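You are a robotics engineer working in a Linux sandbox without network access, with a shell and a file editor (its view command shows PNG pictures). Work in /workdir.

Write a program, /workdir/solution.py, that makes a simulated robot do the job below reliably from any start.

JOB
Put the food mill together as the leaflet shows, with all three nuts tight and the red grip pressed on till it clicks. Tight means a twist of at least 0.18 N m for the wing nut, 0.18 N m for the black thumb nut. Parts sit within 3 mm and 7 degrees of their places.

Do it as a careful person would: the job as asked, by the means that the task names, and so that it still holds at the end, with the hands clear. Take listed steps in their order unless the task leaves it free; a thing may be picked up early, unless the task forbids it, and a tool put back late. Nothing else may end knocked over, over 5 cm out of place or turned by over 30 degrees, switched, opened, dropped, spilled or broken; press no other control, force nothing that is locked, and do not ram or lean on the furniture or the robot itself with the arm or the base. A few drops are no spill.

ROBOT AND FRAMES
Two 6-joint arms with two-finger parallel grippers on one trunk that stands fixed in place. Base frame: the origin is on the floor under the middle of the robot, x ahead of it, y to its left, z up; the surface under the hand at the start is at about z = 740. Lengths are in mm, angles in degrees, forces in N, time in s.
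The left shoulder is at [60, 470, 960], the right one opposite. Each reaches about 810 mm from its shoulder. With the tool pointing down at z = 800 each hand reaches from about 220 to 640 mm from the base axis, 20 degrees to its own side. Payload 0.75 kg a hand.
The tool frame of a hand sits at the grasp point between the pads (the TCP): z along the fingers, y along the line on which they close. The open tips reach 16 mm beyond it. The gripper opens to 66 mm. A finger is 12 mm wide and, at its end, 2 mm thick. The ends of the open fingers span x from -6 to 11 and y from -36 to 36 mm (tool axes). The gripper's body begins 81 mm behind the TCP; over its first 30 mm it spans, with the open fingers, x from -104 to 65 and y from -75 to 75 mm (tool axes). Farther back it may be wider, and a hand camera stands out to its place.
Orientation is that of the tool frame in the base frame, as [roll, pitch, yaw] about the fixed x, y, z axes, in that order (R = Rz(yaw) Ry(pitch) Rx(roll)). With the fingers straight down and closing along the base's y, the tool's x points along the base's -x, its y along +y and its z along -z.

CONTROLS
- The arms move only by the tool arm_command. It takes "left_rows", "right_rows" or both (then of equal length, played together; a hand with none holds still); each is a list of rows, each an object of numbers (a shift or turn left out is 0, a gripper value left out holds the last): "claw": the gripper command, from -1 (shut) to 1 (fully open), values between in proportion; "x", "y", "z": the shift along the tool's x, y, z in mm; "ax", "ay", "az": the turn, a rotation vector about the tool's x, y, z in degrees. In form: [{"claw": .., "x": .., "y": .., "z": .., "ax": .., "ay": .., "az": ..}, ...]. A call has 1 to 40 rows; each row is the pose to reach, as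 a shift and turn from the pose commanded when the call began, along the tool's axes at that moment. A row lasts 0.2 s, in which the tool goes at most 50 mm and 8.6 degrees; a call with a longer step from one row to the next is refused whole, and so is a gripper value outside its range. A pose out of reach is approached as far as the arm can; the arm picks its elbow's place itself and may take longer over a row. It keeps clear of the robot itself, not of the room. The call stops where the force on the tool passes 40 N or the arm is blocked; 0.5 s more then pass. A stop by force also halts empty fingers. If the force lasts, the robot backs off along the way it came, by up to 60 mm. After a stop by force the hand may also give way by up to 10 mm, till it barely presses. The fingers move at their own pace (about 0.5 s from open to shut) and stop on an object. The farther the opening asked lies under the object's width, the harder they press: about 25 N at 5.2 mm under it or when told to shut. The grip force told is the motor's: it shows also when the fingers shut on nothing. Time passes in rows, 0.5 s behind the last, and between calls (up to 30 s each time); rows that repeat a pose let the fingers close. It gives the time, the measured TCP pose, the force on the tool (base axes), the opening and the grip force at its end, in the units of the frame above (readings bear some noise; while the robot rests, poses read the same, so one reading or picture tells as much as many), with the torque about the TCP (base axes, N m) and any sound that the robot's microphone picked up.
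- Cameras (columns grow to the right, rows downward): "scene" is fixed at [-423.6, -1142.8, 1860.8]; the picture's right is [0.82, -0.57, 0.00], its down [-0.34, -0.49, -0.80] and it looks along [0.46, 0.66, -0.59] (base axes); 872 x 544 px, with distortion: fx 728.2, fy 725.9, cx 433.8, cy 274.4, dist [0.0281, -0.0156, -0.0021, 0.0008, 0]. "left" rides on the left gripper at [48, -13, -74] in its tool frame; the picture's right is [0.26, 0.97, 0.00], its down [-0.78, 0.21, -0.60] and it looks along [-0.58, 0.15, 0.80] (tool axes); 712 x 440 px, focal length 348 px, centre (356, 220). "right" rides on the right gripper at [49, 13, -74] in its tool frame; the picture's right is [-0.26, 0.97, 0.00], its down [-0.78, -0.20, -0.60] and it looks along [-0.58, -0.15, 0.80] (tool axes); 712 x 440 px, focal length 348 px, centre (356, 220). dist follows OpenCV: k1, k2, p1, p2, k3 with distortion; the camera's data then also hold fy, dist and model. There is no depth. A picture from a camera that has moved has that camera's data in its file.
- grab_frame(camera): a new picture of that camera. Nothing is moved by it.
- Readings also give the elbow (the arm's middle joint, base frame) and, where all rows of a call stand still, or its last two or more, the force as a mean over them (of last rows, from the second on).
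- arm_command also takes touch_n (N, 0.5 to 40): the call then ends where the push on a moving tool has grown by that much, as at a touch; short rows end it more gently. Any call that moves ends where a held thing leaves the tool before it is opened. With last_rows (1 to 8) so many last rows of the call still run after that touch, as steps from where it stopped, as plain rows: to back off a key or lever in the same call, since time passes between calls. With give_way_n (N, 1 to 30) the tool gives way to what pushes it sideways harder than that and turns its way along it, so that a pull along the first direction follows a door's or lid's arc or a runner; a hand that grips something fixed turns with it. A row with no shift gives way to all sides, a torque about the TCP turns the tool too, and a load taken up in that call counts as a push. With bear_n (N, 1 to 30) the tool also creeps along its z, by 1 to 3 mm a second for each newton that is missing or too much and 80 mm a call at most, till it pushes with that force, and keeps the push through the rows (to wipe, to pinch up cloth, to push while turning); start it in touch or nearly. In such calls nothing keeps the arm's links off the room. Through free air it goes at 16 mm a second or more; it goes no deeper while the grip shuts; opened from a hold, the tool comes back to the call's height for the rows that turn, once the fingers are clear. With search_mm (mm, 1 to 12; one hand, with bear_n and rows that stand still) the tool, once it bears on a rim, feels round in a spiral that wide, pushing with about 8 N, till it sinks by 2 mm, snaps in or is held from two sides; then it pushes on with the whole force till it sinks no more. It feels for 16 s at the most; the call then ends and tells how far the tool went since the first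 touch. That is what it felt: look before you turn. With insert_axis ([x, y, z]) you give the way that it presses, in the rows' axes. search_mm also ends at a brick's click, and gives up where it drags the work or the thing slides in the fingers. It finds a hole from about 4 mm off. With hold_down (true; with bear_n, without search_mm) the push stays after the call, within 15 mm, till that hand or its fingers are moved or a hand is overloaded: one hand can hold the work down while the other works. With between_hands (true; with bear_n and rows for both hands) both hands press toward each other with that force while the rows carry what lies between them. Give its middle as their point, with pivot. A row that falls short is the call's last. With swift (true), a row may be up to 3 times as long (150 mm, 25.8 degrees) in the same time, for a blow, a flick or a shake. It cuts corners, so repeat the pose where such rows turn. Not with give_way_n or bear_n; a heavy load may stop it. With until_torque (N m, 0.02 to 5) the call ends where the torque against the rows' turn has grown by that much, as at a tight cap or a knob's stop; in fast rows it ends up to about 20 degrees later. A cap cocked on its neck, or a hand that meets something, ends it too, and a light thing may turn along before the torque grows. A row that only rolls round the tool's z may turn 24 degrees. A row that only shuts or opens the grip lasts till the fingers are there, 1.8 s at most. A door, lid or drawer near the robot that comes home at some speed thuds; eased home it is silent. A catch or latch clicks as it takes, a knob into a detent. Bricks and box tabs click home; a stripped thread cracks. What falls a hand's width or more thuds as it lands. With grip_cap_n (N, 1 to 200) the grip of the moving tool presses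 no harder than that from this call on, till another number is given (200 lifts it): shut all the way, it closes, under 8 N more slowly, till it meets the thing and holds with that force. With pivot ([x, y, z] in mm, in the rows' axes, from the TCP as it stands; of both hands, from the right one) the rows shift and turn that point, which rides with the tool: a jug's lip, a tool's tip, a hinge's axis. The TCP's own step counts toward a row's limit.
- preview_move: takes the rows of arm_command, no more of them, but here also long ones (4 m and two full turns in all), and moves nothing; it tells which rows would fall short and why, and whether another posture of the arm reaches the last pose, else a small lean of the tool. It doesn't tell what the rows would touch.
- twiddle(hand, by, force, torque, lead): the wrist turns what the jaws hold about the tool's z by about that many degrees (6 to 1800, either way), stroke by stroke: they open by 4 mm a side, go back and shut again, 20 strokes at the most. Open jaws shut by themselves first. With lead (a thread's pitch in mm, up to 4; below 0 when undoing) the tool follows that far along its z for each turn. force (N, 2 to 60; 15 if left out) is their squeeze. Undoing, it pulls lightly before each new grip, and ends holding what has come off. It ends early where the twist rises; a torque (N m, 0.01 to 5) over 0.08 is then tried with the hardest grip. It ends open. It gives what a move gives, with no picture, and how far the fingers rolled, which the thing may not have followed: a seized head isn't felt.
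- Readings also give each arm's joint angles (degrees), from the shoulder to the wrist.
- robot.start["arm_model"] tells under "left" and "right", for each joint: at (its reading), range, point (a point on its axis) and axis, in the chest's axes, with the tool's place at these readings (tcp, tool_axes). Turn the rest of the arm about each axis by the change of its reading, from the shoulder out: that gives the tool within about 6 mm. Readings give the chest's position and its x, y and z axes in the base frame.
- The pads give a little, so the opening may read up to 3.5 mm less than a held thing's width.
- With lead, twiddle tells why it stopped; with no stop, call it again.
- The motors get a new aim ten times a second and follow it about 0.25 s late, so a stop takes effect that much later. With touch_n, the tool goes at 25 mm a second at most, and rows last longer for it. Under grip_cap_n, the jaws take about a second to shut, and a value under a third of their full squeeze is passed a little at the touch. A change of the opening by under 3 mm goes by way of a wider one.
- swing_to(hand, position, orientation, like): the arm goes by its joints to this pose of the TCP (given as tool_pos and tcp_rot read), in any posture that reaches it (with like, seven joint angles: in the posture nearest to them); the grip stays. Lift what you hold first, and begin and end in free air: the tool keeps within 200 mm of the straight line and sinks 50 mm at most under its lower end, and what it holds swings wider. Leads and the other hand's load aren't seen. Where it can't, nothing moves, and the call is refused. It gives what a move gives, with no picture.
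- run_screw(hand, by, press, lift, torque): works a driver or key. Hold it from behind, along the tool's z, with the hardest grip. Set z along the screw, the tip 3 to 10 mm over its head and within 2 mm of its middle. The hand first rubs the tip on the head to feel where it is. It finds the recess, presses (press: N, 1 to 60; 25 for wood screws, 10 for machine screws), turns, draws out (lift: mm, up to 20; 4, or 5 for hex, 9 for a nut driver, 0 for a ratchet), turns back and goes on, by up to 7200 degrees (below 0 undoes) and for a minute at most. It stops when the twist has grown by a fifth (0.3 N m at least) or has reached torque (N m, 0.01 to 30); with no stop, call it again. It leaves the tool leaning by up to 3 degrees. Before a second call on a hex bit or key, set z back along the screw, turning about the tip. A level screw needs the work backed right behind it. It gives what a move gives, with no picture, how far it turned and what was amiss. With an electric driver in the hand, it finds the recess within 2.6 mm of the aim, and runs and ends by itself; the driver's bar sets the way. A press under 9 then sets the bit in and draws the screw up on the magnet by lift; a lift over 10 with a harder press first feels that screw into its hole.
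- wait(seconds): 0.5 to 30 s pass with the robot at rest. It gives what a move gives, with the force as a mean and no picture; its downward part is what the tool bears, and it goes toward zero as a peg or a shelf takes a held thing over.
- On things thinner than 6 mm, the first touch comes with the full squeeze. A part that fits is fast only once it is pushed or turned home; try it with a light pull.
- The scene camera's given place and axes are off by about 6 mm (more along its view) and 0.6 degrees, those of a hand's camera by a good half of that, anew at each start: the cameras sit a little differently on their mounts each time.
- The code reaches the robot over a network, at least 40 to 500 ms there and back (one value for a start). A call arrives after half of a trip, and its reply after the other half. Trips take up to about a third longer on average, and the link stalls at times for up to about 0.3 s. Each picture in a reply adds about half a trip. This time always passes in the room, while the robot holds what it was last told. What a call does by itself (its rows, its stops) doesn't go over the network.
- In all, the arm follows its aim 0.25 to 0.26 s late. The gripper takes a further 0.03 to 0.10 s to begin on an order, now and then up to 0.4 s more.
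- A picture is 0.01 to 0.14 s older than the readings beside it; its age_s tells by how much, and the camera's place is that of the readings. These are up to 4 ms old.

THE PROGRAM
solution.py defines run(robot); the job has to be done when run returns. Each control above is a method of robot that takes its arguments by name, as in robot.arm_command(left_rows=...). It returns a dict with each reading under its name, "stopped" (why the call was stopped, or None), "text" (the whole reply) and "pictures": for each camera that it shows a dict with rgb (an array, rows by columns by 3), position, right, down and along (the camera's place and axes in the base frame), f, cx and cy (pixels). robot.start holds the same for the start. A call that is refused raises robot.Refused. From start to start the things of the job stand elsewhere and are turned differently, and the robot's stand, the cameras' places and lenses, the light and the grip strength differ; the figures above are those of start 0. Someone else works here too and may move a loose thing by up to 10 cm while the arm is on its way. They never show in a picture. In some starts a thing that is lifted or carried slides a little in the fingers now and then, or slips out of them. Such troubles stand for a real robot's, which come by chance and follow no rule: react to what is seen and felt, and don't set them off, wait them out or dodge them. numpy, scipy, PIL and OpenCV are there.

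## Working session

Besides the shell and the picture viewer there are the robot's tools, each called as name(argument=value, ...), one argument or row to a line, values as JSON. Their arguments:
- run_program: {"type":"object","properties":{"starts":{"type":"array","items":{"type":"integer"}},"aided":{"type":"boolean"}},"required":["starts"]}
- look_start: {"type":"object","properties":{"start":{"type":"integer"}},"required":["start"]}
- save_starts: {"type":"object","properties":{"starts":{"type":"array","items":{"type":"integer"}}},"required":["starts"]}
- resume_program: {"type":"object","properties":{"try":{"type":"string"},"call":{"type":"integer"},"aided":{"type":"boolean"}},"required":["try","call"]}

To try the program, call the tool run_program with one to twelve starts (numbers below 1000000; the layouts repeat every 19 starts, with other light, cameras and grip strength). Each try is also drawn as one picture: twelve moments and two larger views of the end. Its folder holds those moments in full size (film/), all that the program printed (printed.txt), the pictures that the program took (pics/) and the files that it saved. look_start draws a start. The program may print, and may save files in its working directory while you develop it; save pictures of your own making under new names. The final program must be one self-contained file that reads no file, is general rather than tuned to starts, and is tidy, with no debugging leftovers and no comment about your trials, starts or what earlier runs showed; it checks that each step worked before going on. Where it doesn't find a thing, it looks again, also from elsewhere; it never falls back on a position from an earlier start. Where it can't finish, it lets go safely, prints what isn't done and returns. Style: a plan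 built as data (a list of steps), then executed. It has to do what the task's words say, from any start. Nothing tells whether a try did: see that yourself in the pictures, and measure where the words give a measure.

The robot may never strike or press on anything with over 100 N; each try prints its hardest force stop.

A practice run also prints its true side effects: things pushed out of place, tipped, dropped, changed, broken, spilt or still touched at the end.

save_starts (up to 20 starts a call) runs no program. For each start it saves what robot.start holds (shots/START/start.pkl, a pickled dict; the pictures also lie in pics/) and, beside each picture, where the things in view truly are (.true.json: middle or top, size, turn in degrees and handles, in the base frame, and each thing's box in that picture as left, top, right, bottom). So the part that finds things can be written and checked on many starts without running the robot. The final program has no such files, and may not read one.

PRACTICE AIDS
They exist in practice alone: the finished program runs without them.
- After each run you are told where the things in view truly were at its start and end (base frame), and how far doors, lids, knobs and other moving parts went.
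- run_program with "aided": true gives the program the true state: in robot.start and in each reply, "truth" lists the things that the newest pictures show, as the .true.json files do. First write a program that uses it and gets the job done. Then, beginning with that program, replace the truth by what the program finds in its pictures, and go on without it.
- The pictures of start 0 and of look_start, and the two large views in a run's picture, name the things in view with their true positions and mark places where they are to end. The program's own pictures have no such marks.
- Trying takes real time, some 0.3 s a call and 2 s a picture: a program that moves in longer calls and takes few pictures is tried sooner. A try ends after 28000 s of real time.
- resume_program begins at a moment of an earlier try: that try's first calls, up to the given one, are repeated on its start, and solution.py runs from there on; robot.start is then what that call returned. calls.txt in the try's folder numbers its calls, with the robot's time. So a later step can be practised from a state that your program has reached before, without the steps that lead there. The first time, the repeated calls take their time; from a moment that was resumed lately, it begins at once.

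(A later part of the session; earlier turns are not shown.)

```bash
        arm.play([backward(arm.side, shift(z=-1.3) @ forward(arm.side, arm.aim)[0])])
    raise Trouble(f"the {arm.load.name} did not click")


def insert(bench, way, base, seat, depth, clicks):
    """Carries the load over its seat, which is given in the frame of base, and lowers it home."""
    arm, heard = way.arm, len(bench.link.sounds)

    def tool(height):
        return base.pose @ seat @ shift(z=height) @ inverse(arm.grip)

    for height in (max(depth + 35, TABLE_Z + RIM_Z + 25 - way.target[2, 3]), depth + HOVER):
        bench.go(arm, arm.drawn_in(tool(height)) if height > depth + HOVER else tool(height))
        view = arm.look()
        bench.check_grip(arm, view)
        held = [(arm.load.shape, view.tool @ arm.grip)]
        bench.refit_hopper([view], held)
        if base is not bench.hopper:
            bench.refit_on_mill([view], base, held)
    if not allowed(arm.joints_for(tool(0))) or clearance(hand(tool(0), arm.opening), bench.obstacles(), 0) < -1.5:
        raise Trouble(f"the {arm.load.name} has slid too far in the fingers")
    arm.glide(tool(depth + 4), 4)
    arm.settle(arm.grip[:3, 3], apply(base.pose @ seat, (depth + 4) * Z))
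    short = lower(arm, base.pose @ seat, depth + 4)
    if short > (6 if clicks else 3):
        arm.glide(tool(depth + HOVER), 6)
        raise Trouble(f"the {arm.load.name} caught {short:.0f} mm short of its seat")
    if clicks:
        press(bench, arm, heard)
    let_go(arm, way.release)


def inspect(bench, part, seat, views):
    """How the part sits, in the frame of its seat; None if it is not there."""
    others, doubt = bench.scenery(part), spread((1.5, 1.5, 3), (3, 3, 5))
    start = flush(part.pose, seat)
    yaws = range(-12, 13, 4) if KINDS[part.kind].period else [0]
    found = scan(views, part.shape, [start @ turn(Z, yaw) for yaw in yaws], grid(3, 1.5, np.arange(-6, 15, 1.5)), 1.5, 2, others)
    fits = [align(views, part.shape, pose, doubt, 1.5, others) for pose in [start] + found]
    fit = fits[0] if fits[0].share > best_fit(fits).share - 0.03 else best_fit(fits)
    return inverse(seat) @ fit.pose if fit.share > 0.3 else None


def look_at_mill(bench, point, radius):
    mill = [thing for thing in bench.things.values() if thing.fitted]
    views = bench.views_of(point, radius, *mill, *bench.loose())
    bench.refit_hopper(views)
    return views


# ---------------------------------------------------------------- the steps

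def look_round(bench):
    """Calibrates the arms on the boards and the hopper, and finds everything."""
    boards, high = [bench.things[f"{arm.name} board"] for arm in bench.arms], []
    for thing in bench.things.values():
        thing.pose = None
    for arm, board in zip(bench.arms, boards):
        arm.errors[:] = 0
        views = bench.survey(arm, HIGH_VIEWS)
        fit_mount(arm, views)
        high += views
    for arm, board in zip(bench.arms, boards):
        board.pose = guess_board([view for view in high if view.arm is arm][:4], arm.side)
    calibrate(bench.arms, high, boards, (50, 50, 40, 30, 20, 14, 10, 6), by_colour=True)
    if min(calibrate(bench.arms, high, boards, (5, 4, 3, 2, 1.5))) < FOUND:
        raise Trouble("the boards were not made out")
    bench.hopper.pose = find_hopper(showing(high, np.array([480, 50, TABLE_Z + RIM_Z]), 8), (480, 50), 240).pose
    bench.things["leaflet"].pose = find_leaflet(high, scenery([bench.hopper])).pose
    views = high + [view for arm in bench.arms[::-1] for view in bench.survey(arm, LOW_VIEWS)]
    calibrate(bench.arms, views, boards + [bench.hopper], (5, 3, 2))
    bench.refit_hopper(showing(views, bench.hopper.pose[:3, 3] + RIM_Z * Z, 6))
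    if min(calibrate(bench.arms, views, boards + [bench.hopper], (3, 2, 1.5, 1.2, 1.2))) < FOUND:
        raise Trouble("the hopper was not made out")
    bench.find_loose(views)
    pegs = [board.pose @ turn(Z, yaw) @ shift(*PEG) for board in boards for yaw in (0, 180)]
    peg = best_fit([align(showing(views, pose[:3, 3], 5), SHAPES["peg"], pose, spread(0.3, 0.1), 0.5, scenery(bench.loose())) for pose in pegs])
    bench.things["peg"].pose = peg.pose if peg.share > 0.3 else None


def stand_hopper(bench):
    """Slides the hopper to where the hands can turn its nuts, if it does not stand there."""
    for _ in range(8):
        path, in_the_way = plan_hopper(bench)
        if path is None:
            return
        if in_the_way:
            part = in_the_way[0]
            bench.locate(part)
            relay(bench, part, plan_relay(bench, part, keep_off=grown(footprint([(bench.hopper.shape, pose) for pose in path]), 4)))
            continue
        arm, grasp = plan_drag(bench, path)
        bench.go(arm, path[0] @ grasp @ shift(z=-50), 40)
        bench.refit_hopper([arm.look()])
        if np.linalg.norm(bench.hopper.pose[:3, 3] - path[0, :3, 3]) > 8:
            continue
        arm.glide(bench.hopper.pose @ grasp, 8)
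        arm.set_fingers(0)
        if not 0.8 < arm.opening < 8:
            raise Trouble("the fingers missed the hopper's rim")
        try:
            arm.follow([arm.joints_for(pose @ grasp) for pose in path], 6)
        finally:
            bench.move_mill(stood(arm.tool() @ inverse(grasp)))
        arm.relax()
        arm.set_fingers(40)
        back_off(arm, 50)
        look_at_mill(bench, bench.hopper.pose[:3, 3] + RIM_Z * Z, 160)
    raise Trouble("the hopper did not come to its place")


def put_on(bench, part, base, seat, depth, step=15, play=2.0, clicks=False):
    """Fits a part on to base. It slides on by `depth`, in any heading that is a multiple of `step`."""
    part, base = bench.things[part], bench.things[base]
    for _ in range(4):
        bench.locate(part)
        seats = base.pose @ seat @ spins(step)
        way = plan(bench, part, seats, lift=depth + HOVER)
        detour = plan_relay(bench, part, seats, depth + HOVER) if way is None or way.cost > 7 else None
        if way and not (detour and detour.cost + 2 < way.cost):
            break
        relay(bench, part, detour)
    else:
        raise Trouble(f"the {part.name} could not be brought into a good grip")
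    take(bench, part, way)
    insert(bench, way, base, inverse(base.pose) @ way.target, depth, clicks)
    views = look_at_mill(bench, part.middle, max(part.shape.radius, 70))
    sits = inspect(bench, part, base.pose @ seat, views)
    if sits is None:
        part.pose, part.last_seen = None, part.middle
        raise Trouble(f"the {part.name} is not to be seen in its place")
    part.pose = base.pose @ seat @ sits
    if np.hypot(*sits[:2, 3]) > 2.5 or sits[2, 3] > play or tilt(sits) > 2.5 * play:
        raise Trouble(f"the {part.name} does not sit in its place")
    part.pose, part.fitted = flush(part.pose, base.pose @ seat), True
    if bench.things["paddle"].fitted and not bench.things["crank"].fitted:
        bench.refit_on_mill(views, bench.things["paddle"], turns=20)


def screw_down(arm, nut, torque):
    """Turns a nut stroke by stroke till it resists with that torque. The open fingers stand round it."""
    period, width = KINDS[nut.kind].period, KINDS[nut.kind].holds[0].width
    stroke = period or 280
    top, idle, near, best, stalled = arm.tool()[2, 3], [0.04], False, 0.0, 0

    def wrist():
        return -arm.side * np.degrees(arm.joints()[5])

    for count in range(int(11 * 360 / stroke)):
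        arm.set_fingers(0)
        if not -4.5 < arm.opening - width < 3:
            raise Trouble(f"the fingers did not shut on the {nut.name} as they should")
        while wrist() < stroke / 2 - 6:
            if near:
                arm.roll(5)
                arm.play([arm.aim] * 2)
                twist = arm.read("wrist_torque")[2] - np.median(idle)
                best, stalled = (twist, 0) if twist > best + 0.015 else (best, stalled + 1)
                if best > torque + 0.1 or stalled > 8 and best > torque + 0.05:
                    return
                near = stalled < 9 or twist > 0.07
            else:
                sunk = top - arm.tool()[2, 3]
                feed = np.clip(min(count * stroke / 360, NUT_RUN) - sunk, -0.5, 1.0)
                if arm.roll(stroke / 2 - wrist(), feed, 15, until_torque=0.08):
                    idle.append(arm.read("wrist_torque")[2])
                    break
                near, best, stalled = True, 0.0, 0
                arm.relax()
        arm.set_fingers(NUT_OPENING)
        arm.roll(-stroke)
    raise Trouble(f"the {nut.name} does not get tight")


def tighten(bench, nut, base, seat, torque, holding_crank=False):
    """Screws a nut that sits on its thread down to its seat on base."""
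    nut, base = bench.things[nut], bench.things[base]
    if bench.failures:
        bench.refit_on_mill(look_at_mill(bench, nut.middle, 70), nut, turns=90)
    arm = min(bench.arms, key=lambda arm: upright_strain(arm, [nut.pose[:3, 3] + 40 * Z])[0])
    other, period = bench.other(arm), KINDS[nut.kind].period

    def tool():
        tools = frame(nut.pose[:3, 3] + 18 * Z) @ turn(Z, heading(nut.pose[:3, 0])) @ spins(period or 10) @ DOWN
        wrists = -arm.side * np.degrees(backward(arm.side, tools)[:, 5] - arm.errors[5])
        return tools[abs(wrapped(wrists + (75 if period else 140))).argmin()]

    if holding_crank:
        post = plan_post(bench, other, tool())
        bench.go(other, shift(z=40) @ post, 0)
        other.glide(post, 6)
        other.settle(16 * Z, apply(post, 16 * Z), 1.5)
        other.relax()
    else:
        bench.park(other)
    bench.travel(arm, arm.drawn_in(tool() @ shift(z=-APPROACH)), NUT_OPENING)
    view = arm.look()
    bench.refit_hopper([view], other.bulk(other.tool()))
    bench.refit_on_mill([view], nut)
    arm.glide(tool(), 6)
    arm.settle(16 * Z, apply(tool(), 16 * Z), 0.7, 1)
    arm.relax()
    screw_down(arm, nut, torque)
    nut.pose = flush(nut.pose, base.pose @ seat)
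    arm.relax()
    arm.set_fingers(NUT_OPENING)
    back_off(arm)
    if holding_crank:
        bench.park(arm)
        other.glide(shift(z=40) @ other.tool())
    views = look_at_mill(bench, nut.middle, 90)
    bench.refit_on_mill(views, bench.things["crank"] if holding_crank else nut, turns=180)
    sits = inspect(bench, nut, base.pose @ seat, views)
    if sits is None or sits[2, 3] > 2:
        nut.pose = nut.pose @ shift(z=3)
        raise Trouble(f"the {nut.name} is not down on its seat")


def stand_clear(bench):
    for arm in sorted(bench.arms, key=lambda arm: -arm.tool()[2, 3]):
        bench.park(arm)


# ---------------------------------------------------------------- the plan

Step = namedtuple("Step", "title action arguments")
PEG, NUT_RUN, NUT_OPENING, ATTEMPTS = (30.4, 75.4, BOARD_TOP), 5.5, 44.0, 6

PLAN = [
    Step("find the parts", look_round, {}),
    Step("stand the hopper within reach", stand_hopper, {}),
    Step("lay the disc in the hopper", put_on, dict(part="disc", base="hopper", seat=shift(z=LEDGE_Z), depth=8)),
    Step("set the paddle on the disc", put_on, dict(part="paddle", base="disc", seat=shift(z=3.2), depth=16)),
    Step("slip the sleeve on the shaft", put_on, dict(part="sleeve", base="paddle", seat=shift(z=22.3), depth=80)),
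    Step("lay the bar over shaft and studs", put_on,
         dict(part="bar", base="hopper", seat=shift(z=RIM_Z) @ turn(Z, 90), depth=37, step=180)),
    Step("start the first wing nut", put_on,
         dict(part="first wing nut", base="hopper", seat=shift(y=-STUD_Y, z=126), depth=6, play=3.5)),
    Step("tighten the first wing nut", tighten,
         dict(nut="first wing nut", base="hopper", seat=shift(y=-STUD_Y, z=120), torque=0.18)),
    Step("start the second wing nut", put_on,
         dict(part="second wing nut", base="hopper", seat=shift(y=STUD_Y, z=126), depth=6, play=3.5)),
    Step("tighten the second wing nut", tighten,
         dict(nut="second wing nut", base="hopper", seat=shift(y=STUD_Y, z=120), torque=0.18)),
    Step("set the crank on the square", put_on, dict(part="crank", base="paddle", seat=shift(z=77), depth=25, step=90)),
    Step("start the thumb nut", put_on, dict(part="thumb nut", base="crank", seat=shift(z=19), depth=6, play=3.5)),
    Step("tighten the thumb nut", tighten,
         dict(nut="thumb nut", base="crank", seat=shift(z=14.2), torque=0.18, holding_crank=True)),
    Step("press the grip on", put_on, dict(part="grip", base="crank", seat=shift(x=CRANK_ARM, z=8.3), depth=16, clicks=True)),
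    Step("take the hands away", stand_clear, {}),
]


def carry_out(bench, step):
    """Tries a step till it has worked; whether it has."""
    for bench.failures in range(ATTEMPTS):
        try:
            step.action(bench, **step.arguments)
            return True
        except Trouble as trouble:
            print(f"{step.title}: {trouble}")
            for _ in range(3):
                try:
                    recover(bench, trouble)
                    break
                except Trouble as further:
                    print(f"while getting clear: {further}")
                    trouble = further
    return False


def run(robot):
    bench = Bench(robot)
    for number, step in enumerate(PLAN):
        if not carry_out(bench, step):
            carry_out(bench, PLAN[-1])
            print("Not done: " + "; ".join(step.title for step in PLAN[number:-1]))
            return
    print("The food mill is put together.")
E
python - <<'E'
p='/workdir/src/a_geometry.py'; s=open(p).read()
s=s.replace("from functools import cache, cached_property","from functools import cache, cached_property\nfrom itertools import groupby, product")
s=s.replace("def spins(step):","@cache\ndef spins(step):")
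open(p,'w').write(s)
p='/workdir/src/d_arm.py'; s=open(p).read()
s=s.replace("    load, grip: the part in the fingers, and its pose in the tool frame.","    load, hold: the part in the fingers, and where they hold it.\n    taken, grip: its pose in the tool frame as it was taken, and as it was last seen.").replace("self.load = self.grip = None","self.load = self.hold = self.taken = self.grip = None")
open(p,'w').write(s)
p='/workdir/src/e_survey.py'; s=open(p).read()
s=s.replace("return {thing: share(tally) for thing, tally in tallies.items()}","return [share(tally) for tally in tallies.values()]")
open(p,'w').write(s)
E
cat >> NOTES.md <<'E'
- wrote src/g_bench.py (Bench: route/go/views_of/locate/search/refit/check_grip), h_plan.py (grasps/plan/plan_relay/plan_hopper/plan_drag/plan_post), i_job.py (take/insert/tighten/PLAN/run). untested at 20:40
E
cd dev; python -c "
from load import *
import time
for k in KINDS:
    t=time.time(); g=grasps(k); print(k,len(g),round(time.time()-t,1))
"
```

```text
disc 89 0.1
paddle 290 0.2
bar 64 0.1
crank 129 0.1
grip 145 0.1
sleeve 290 0.1
thumb nut 145 0.1
wing nut 290 0.1
```

```bash
cd /workdir && wc -l src/*.py dev/*.py && ls runs | tail -5
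```

```text
   171 src/a_geometry.py
   209 src/b_shapes.py
   231 src/c_vision.py
   217 src/d_arm.py
   205 src/e_survey.py
    96 src/f_parts.py
   231 src/g_bench.py
   219 src/h_plan.py
   393 src/i_job.py
    40 dev/ba.py
    26 dev/ba1.py
    37 dev/ba2.py
    19 dev/ba3.py
    19 dev/boot.py
    42 dev/calib0.py
    31 dev/err.py
   110 dev/exp.py
    37 dev/fing.py
    16 dev/kin.py
     8 dev/layouts.py
    68 dev/lib.py
    15 dev/load.py
    36 dev/models.py
    21 dev/off.py
    27 dev/parts.py
    13 dev/plot.py
    16 dev/record.py
    10 dev/reg.py
    18 dev/rough.py
    29 dev/seed.py
    11 dev/sheet.py
    31 dev/t1.py
    81 dev/vis.py
  2733 total
026_start3
026_start5
026_start7
026_start8
026_start9
```

```bash
cd /workdir && cat src/a_geometry.py src/b_shapes.py
```

```text
"""Puts the food mill together.

The parts are found by fitting their outlines to the pictures of the two hand cameras. The same
fits calibrate the arms, whose readings are some degrees off. PLAN, at the end, lists the steps.
"""
from collections import namedtuple
from dataclasses import dataclass
from functools import cache, cached_property
from itertools import groupby, product

import cv2
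import numpy as np
from scipy.optimize import least_squares
from scipy.spatial import ConvexHull
from scipy.spatial.distance import cdist
from scipy.spatial.transform import Rotation

TABLE_Z = 740.0
SIDES = {"left": 1, "right": -1}
X, Y, Z = np.eye(3)


class Trouble(Exception):
    """A step, or one attempt at it, did not work."""


class Slipped(Trouble):
    """What a hand held has left it."""


# ---------------------------------------------------------------- poses (4 x 4 matrices; mm)

def unit(v):
    return v / np.maximum(np.linalg.norm(v, axis=-1, keepdims=True), 1e-12)


def rotation(vector):
    return cv2.Rodrigues(np.asarray(vector, float))[0]


def rotation_vector(matrix):
    return Rotation.from_matrix(matrix[:3, :3]).as_rotvec()


def frame(place=(0, 0, 0), axes=None):
    pose = np.eye(4)
    pose[:3, 3] = place
    if axes is not None:
        pose[:3, :3] = axes
    return pose


def shift(x=0.0, y=0.0, z=0.0):
    return frame((x, y, z))


def turn(axis, degrees):
    return frame(axes=rotation(axis * np.radians(degrees)))


def inverse(pose):
    return frame(-pose[:3, :3].T @ pose[:3, 3], pose[:3, :3].T)


def apply(pose, points):
    return np.asarray(points, float) @ pose[:3, :3].T + pose[:3, 3]


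def nudged(pose, step):
    """The pose shifted by step[:3] and turned about its own origin by step[3:] (outer axes)."""
    return frame(pose[:3, 3] + step[:3], rotation(step[3:]) @ pose[:3, :3])


def difference(pose, start):
    return np.r_[pose[:3, 3] - start[:3, 3], rotation_vector(pose[:3, :3] @ start[:3, :3].T)]


def lever(arm):
    """Carries a small shift and turn over to a point that lies `arm` farther on."""
    matrix = np.eye(6)
    matrix[:3, 3:] = np.cross(arm, np.eye(3))
    return matrix


def spread(mm, degrees):
    return np.r_[np.broadcast_to(mm, 3), np.radians(np.broadcast_to(degrees, 3))]


def angle_between(a, b):
    return np.degrees(np.arccos(np.clip(unit(a) @ unit(b), -1, 1)))


def tilt(pose):
    return angle_between(pose[:3, 2], Z)


def heading(vector):
    return np.degrees(np.arctan2(vector[1], vector[0]))


def wrapped(degrees, period=360):
    return (degrees + period / 2) % period - period / 2


def levelled(pose):
    """The pose stood upright by the shortest turn."""
    axis = unit(np.cross(pose[:3, 2], Z) + 1e-9 * X)
    return nudged(pose, np.r_[0, 0, 0, axis * np.radians(tilt(pose))])


@cache
def spins(step):
    return np.array([turn(Z, yaw) for yaw in range(0, 360, step)])


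DOWN = turn(Y, 180)


def pointing(yaw, pitch=0.0):
    """Tool axes: fingers down, then leaning by pitch towards yaw, with the camera behind them."""
    return turn(Z, yaw) @ turn(Y, -pitch) @ DOWN


# ---------------------------------------------------------------- the arms' kinematics

ELBOW_OFFSET, UPPER_ARM, FOREARM, HAND = 59.55, 300.0, 300.0, 199.8
JOINT_RANGE = np.radians([[-170, -100, 35, -168, 13, -172], [170, 67, 170, 168, 122, 172]])
EASY_RANGE = np.radians([[-150, -85, 52, -130, 30, -150], [150, 55, 150, 130, 110, 150]])


def shoulder(side):
    return np.array([60.0, 470.0 * side, 960.0])


def forward(side, q):
    """The tool's pose, and a point on and the axis of each joint."""
    links = ((0, 0, 0), (0, 0, 0), (ELBOW_OFFSET, 0, UPPER_ARM), (0, 0, 0), (0, 0, FOREARM), (0, 0, 0))
    place, axes, points, directions = shoulder(side), np.eye(3), [], []
    for link, axis, angle in zip(links, (-side * Z, Y, Y, -side * Z, Y, -side * Z), q):
        place = place + axes @ link
        points.append(place)
        directions.append(axes @ axis)
        axes = axes @ rotation(axis * angle)
    return frame(place + HAND * axes[:, 2], axes), np.array(points), np.array(directions)


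def backward(side, tool):
    """Joint angles (elbow up) for a pose of the tool, or for a stack of poses; the nearest if out of reach."""
    x, y, z = np.moveaxis(tool[..., :3, 3] - HAND * tool[..., :3, 2] - shoulder(side), -1, 0)
    upper, crook = np.hypot(ELBOW_OFFSET, UPPER_ARM), np.arctan2(ELBOW_OFFSET, UPPER_ARM)
    bend = np.arccos(np.clip((x * x + y * y + z * z - upper ** 2 - FOREARM ** 2) / (2 * upper * FOREARM), -1, 1))
    swing = np.arctan2(y, x)
    slope = np.arctan2(np.hypot(x, y), z) - np.arctan2(FOREARM * np.sin(bend), upper + FOREARM * np.cos(bend)) + bend
    x, y, z = np.moveaxis(tool[..., :3, :3], (-2, -1), (0, 1))
    out, across = x * np.cos(swing) + y * np.sin(swing), y * np.cos(swing) - x * np.sin(swing)
    under, along = out * np.cos(slope) - z * np.sin(slope), out * np.sin(slope) + z * np.cos(slope)
    return np.stack([-side * swing, slope - bend - crook, bend + crook, -side * np.arctan2(across[2], under[2]),
                     np.arccos(np.clip(along[2], -1, 1)), -side * np.arctan2(along[1], -along[0])], -1)


def jacobian(place, points, directions):
    return np.vstack([np.cross(directions, place - points).T, directions.T])


def weight_torques(tool, points, directions):
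    """Roughly what the arm's own weight asks of each joint (N m)."""
    masses = ((2, 0.8, (points[1] + points[2]) / 2), (3, 0.8, (points[2] + points[4]) / 2),
              (6, 1.0, points[4] + 80 * tool[:3, 2]))
    return sum((np.arange(6) < upto) * -9.81e-3 * kg * jacobian(at, points, directions)[2] for upto, kg, at in masses)


# ---------------------------------------------------------------- shapes

def ring(radius, z, count=32, at=(0, 0)):
    angles = (np.arange(count) + 0.5) * 2 * np.pi / count
    radius *= 1 + np.pi ** 2 / (3 * count ** 2)
    return np.c_[at[0] + radius * np.cos(angles), at[1] + radius * np.sin(angles), np.full(count, float(z))]


def lathe(*profile, count=24, at=(0, 0)):
    return np.vstack([ring(radius, z, count, at) for radius, z in profile])


def prism(corners, low, high):
    return np.array([(x, y, z) for z in (low, high) for x, y in corners], float)


def block(x0, x1, y0, y1, z0, z1):
    return prism([(x0, y0), (x1, y0), (x1, y1), (x0, y1)], z0, z1)


def arc(x, y, radius, start, end, count):
    return [(x + radius * np.cos(a), y + radius * np.sin(a)) for a in np.radians(np.linspace(start, end, count))]


def rod(start, end, radius):
    start, end = np.array(start, float), np.array(end, float)
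    across = np.linalg.svd([end - start])[2][1:]
    rim = ring(radius, 0, 8)[:, :2] @ across
    return np.vstack([start + rim, end + rim])


def closed(points):
    return np.vstack([points, points[:1]])


Solid = namedtuple("Solid", "corners planes")


class Shape:
    """Convex solids, with points along their edges and along lines on their upper faces.

    `holes` are lines on the underside. `masses` hide and collide like the solids but have no edges
    worth fitting. Without `creases` only the contour of the solids counts.
    """

    def __init__(self, solids=(), lines=(), masses=(), holes=(), spacing=1.5, creases=True):
        self.solids, edges = [], []
        for number, corners in enumerate([*solids, *masses]):
            hull = ConvexHull(corners)
            planes = hull.equations
            distinct = np.unique(planes.round(4) + 0.0, axis=0, return_index=True)[1]
            self.solids.append(Solid(corners, planes[distinct]))
            for face, neighbours in enumerate(hull.neighbors):
                for corner, other in enumerate(neighbours):
                    if other > face and planes[face, :3] @ planes[other, :3] < 0.9999:
                        ends = corners[np.delete(hull.simplices[face], corner)]
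                        edges.append([*ends.ravel(), *planes[face, :3], *planes[other, :3], number < len(solids)])
        edges += [[*a, *b, *face, *face, 2] for face, group in ((Z, lines), (-Z, holes))
                  for line in group for a, b in zip(line[:-1], line[1:])]
        edges = np.array(edges, float)
        counts = np.ceil(np.linalg.norm(edges[:, 3:6] - edges[:, :3], axis=1) / spacing).astype(int)
        rows = np.repeat(edges, counts, axis=0)
        steps = (rows[:, 3:6] - rows[:, :3]) / np.repeat(counts, counts)[:, None]
        points = rows[:, :3] + steps * (np.concatenate([np.arange(n) for n in counts]) + 0.5)[:, None]
        self.cloud = points[np.unique(np.round(points / (2 * spacing)), axis=0, return_index=True)[1]]
        self.corners = np.vstack([solid.corners for solid in self.solids])
        self.middles = np.array([solid.corners.mean(0) for solid in self.solids])
        self.radii = np.array([cdist([middle], solid.corners).max() for middle, solid in zip(self.middles, self.solids)])
        self.half = np.ptp(self.corners, axis=0) / 2
        self.middle = self.corners.min(0) + self.half
        self.radius = cdist([self.middle], self.corners).max()
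        drawn = rows[:, 12] > 0
        self.points, self.steps, self.faces = points[drawn], steps[drawn], (rows[drawn, 6:9], rows[drawn, 9:12])
        self.sharp = creases & ((self.faces[0] * self.faces[1]).sum(1) < 0.8) | (rows[drawn, 12] == 2)

    def hides(self, points, eye, margin):
        """Which of the points the shape, grown by margin, hides from the eye."""
        rays, offsets = points - eye, self.middles - eye
        lengths, towards = (rays * rays).sum(1), offsets @ rays.T
        along = np.clip(towards / lengths, 0, 1)
        passing = ((offsets * offsets).sum(1)[:, None] + along * (along * lengths - 2 * towards)
                   < (self.radii[:, None] + max(margin, 0)) ** 2)
        covered = np.zeros(len(points), bool)
        for number in np.flatnonzero(passing.any(1)):
            planes, near = self.solids[number].planes, passing[number]
            slope = planes[:, :3] @ rays[near].T + 1e-9
            cut = (margin - planes[:, :3] @ eye - planes[:, 3])[:, None] / slope
            covered[near] |= np.where(slope < 0, cut, 0).max(0) < np.where(slope > 0, cut, 1).min(0).clip(None, 1)
        return covered

    def visible(self, eye):
        """The edge points that show from the eye."""
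        front, back = (((eye - self.points) * face).sum(1) > 0 for face in self.faces)
        shown = np.flatnonzero((front != back) | (front & self.sharp))
        return shown[~self.hides(self.points[shown], eye, -0.25)]

    def gap(self, points, most):
        """How near the points come to the shape; `most` if they stay farther off."""
        points = points[(abs(points - self.middle) < self.half + max(most, 0)).all(1)]
        if not len(points):
            return most
        passing = cdist(self.middles, points) < self.radii[:, None] + max(most, 0)
        for number in np.flatnonzero(passing.any(1)):
            planes = self.solids[number].planes
            most = min(most, (planes[:, :3] @ points[passing[number]].T + planes[:, 3:]).max(0).min())
        return most


LEDGE_Z, RIM_Z, STUD_Y, STUD_TOP = 44.0, 112.0, 106.0, 132.0
BOARD_TOP, CRANK_ARM = 9.0, 68.0


def hopper_shape(with_rings=True):
    """Its origin is on the table under its axis; x runs along the handle."""
    solids, masses = [block(117, 173.5, -10.3, 10.3, 99, 110)], [block(95, 117, -7, 7, 102, 107)]
    for s in (-1, 1):
        solids += [block(-12.6, 12.6, s * 97.5, s * 118, 108.8, RIM_Z),
                   lathe((2.8, RIM_Z), (2.8, STUD_TOP - 0.8), (2.1, STUD_TOP), count=16, at=(0, s * STUD_Y))]
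    for way in np.array([(1, 1), (1, -1), (-1, 1), (-1, -1)]):
        solids.append(lathe((6.7, 0), (6.7, 8.7), count=16, at=85 * way))
        masses += [rod((*way * 85, 9), (*way * 80, 58), 3), rod((*way * 80, 58), (*way * 58, 86), 3)]
    wall = ((94, RIM_Z - 0.5), (97.5, RIM_Z - 0.5), (52.3, 48), (55, 42))
    masses += [np.array([(r * np.cos(a), r * np.sin(a), z) for a in np.radians([k, k + 15]) for r, z in wall])
               for k in range(0, 360, 15)]
    lines = [ring(98, RIM_Z, 128), ring(93.3, RIM_Z, 128), ring(51.3, LEDGE_Z, 64), ring(44.8, LEDGE_Z, 64)]
    return Shape(solids, [closed(line) for line in lines if with_rings], masses, spacing=2.5)


def paddle_shape():
    rim = np.c_[arc(0, 0, 46.2, 0, 302, 49), np.linspace(1, 20.5, 49)]
    inner = rim * (0.27, 0.27, 1)
    blade = [np.vstack([piece - (0, 0, drop) for piece in (rim[k:k + 5], inner[k:k + 5]) for drop in (0.7, 2.2)])
             for k in range(0, 48, 4)]
    return Shape([lathe((12, 0), (12, 22.3)), lathe((5.8, 22.3), (5.8, 77)), block(-3.9, 3.9, -3.9, 3.9, 77, 90),
                  lathe((2.8, 90), (2.8, 101.2), (2, 102), count=16)], [np.vstack([inner[0], rim, inner[-1]])], blade)


def wing_nut_shape():
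    wing = ((7.4, 0.8), (14.9, 7.2), (16, 9.6), (15.2, 16.3), (9.2, 16.8), (5.1, 8.8))
    wings = [np.array([(s * x, y, z) for x, z in wing for y in (-1.85, 1.85)]) for s in (-1, 1)]
    return Shape([lathe((6.8, 0), (7, 8.3))] + wings, [closed(ring(3.3, 8.3, 16))], holes=[closed(ring(3.3, 0, 16))], spacing=1)


def leaflet_shape():
    """Its origin is the middle of its lower edge; it leans back along x."""
    sheet = apply(turn(Y, 26), block(0, 2, -210, 210, 0, 295))
    return Shape([sheet], masses=[np.vstack([sheet * (1, 0.7, 0.95) + (2, 0, 0), block(8, 193, -147, 147, 0, 2)])], spacing=8)


def finger_shape(side):
    """One finger of a shut hand, in the tool frame."""
    def section(z, x0, x1, y0, y1):
        return [(x, side * y, z) for x in (x0, x1) for y in (y0, y1)]

    tip, middle = section(16, -2.5, 7.6, 0.4, 1.4), section(-16, -13.5, 14, 2.2, 14.8)
    knee, root = section(-36, -20.4, 18, 3.2, 23), section(-62, -27, 27, 3, 27)
    return Shape([np.array(tip + middle)], masses=[np.array(middle + knee), np.array(knee + root + section(-48, -27, 27, 3, 27))],
                 creases=False)


SHAPES = {
    "board": Shape([prism(arc(91.5, 141.5, 13.5, 0, 90, 5) + arc(-91.5, 141.5, 13.5, 90, 180, 5)
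                          + arc(-91.5, -141.5, 13.5, 180, 270, 5) + arc(91.5, -141.5, 13.5, 270, 360, 5), 0, BOARD_TOP)],
                   spacing=5),
    "peg": Shape([lathe((6.5, 0), (6.5, 17))]),
    "leaflet": leaflet_shape(),
    "hopper": hopper_shape(),
    "disc": Shape([lathe((50.1, 0), (50.1, 3.2), count=64), lathe((6.9, 3.2), (6.9, 18.2), (5.9, 19.2))]),
    "paddle": paddle_shape(),
    "sleeve": Shape([lathe((10.8, 0), (10.8, 42), count=32)], [closed(ring(6.5, 42))], holes=[closed(ring(6.5, 0))]),
    "bar": Shape([block(-118.2, 118.2, -11.1, 11.1, 0, 7.8)],
                 [closed(ring(6.5, 7.8))] + [closed(ring(3.5, 7.8, 16, (x, 0))) for x in (-STUD_Y, STUD_Y)]),
    "wing nut": wing_nut_shape(),
    "crank": Shape([block(-9.9, 9.9, -9.9, 9.9, 0, 14.2), prism([(9.9, 7.8), (9.9, -7.8)] + arc(69, 0, 7.8, -90, 90, 9), 0, 8.3),
                    lathe((3.85, 8.3), (3.85, 23.4), (2.9, 24.4), count=16, at=(CRANK_ARM, 0))],
                   [closed(block(-4.35, 4.35, -4.35, 4.35, 0, 14.2)[4:])]),
    "thumb nut": Shape([lathe((12.5, 0), (12.4, 14.4), (7, 16.9), count=32)], holes=[closed(ring(3.3, 0, 16))]),
    "grip": Shape([lathe((9.5, 0), (9.5, 16.8)), lathe((9.5, 16.8), (13.3, 23.6), (13.6, 31), (8.9, 38.2), count=32)]),
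}
FITTINGS = hopper_shape(with_rings=False)
FINGERS = {side: finger_shape(side) for side in (-1, 1)}
PALM = Shape(masses=[block(-30, 30, -80, 80, -125, -77), block(-32, 32, -44, 44, -230, -125),
                     block(-109, -27, -30, 30, -165, -77), block(27, 70, -30, 30, -114, -58)], spacing=5)
HAND_CORNERS = np.vstack([PALM.corners, FINGERS[1].corners[:8]])
TURNING_HAND = Shape(masses=[lathe((25, 16), (58, -62)), lathe((76, -58), (76, -77)), lathe((113, -77), (113, -200))], spacing=5)
ROOM = Shape(masses=[block(100, 950, -800, 800, TABLE_Z - 50, TABLE_Z), block(-300, 150, -800, 800, 600, 912),
                     block(-40, 160, 370, 570, 900, 1010), block(-40, 160, -570, -370, 900, 1010),
                     block(100, 950, 660, 800, 600, 1500), block(900, 950, -800, 800, 600, 1500)], spacing=500)


def fingers(tool, opening):
    return [(FINGERS[side], tool @ shift(y=side * opening / 2)) for side in (-1, 1)]


def hand(tool, opening):
    return fingers(tool, opening) + [(PALM, tool)]


def clearance(movers, fixed, most):
    """The least gap between two lists of (shape, pose), if that is under `most`."""
    apart = cdist(*([apply(pose, shape.middle) for shape, pose in group] for group in (movers, fixed)))
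    apart -= np.add.outer(*([shape.radius for shape, _ in group] for group in (movers, fixed)))
    for first, second in np.argwhere(apart < most):
        (shape, pose), (other, place) = movers[first], fixed[second]
        between = inverse(place) @ pose
        most = shape.gap(apply(inverse(between), other.cloud), other.gap(apply(between, shape.cloud), most))
    return most
```

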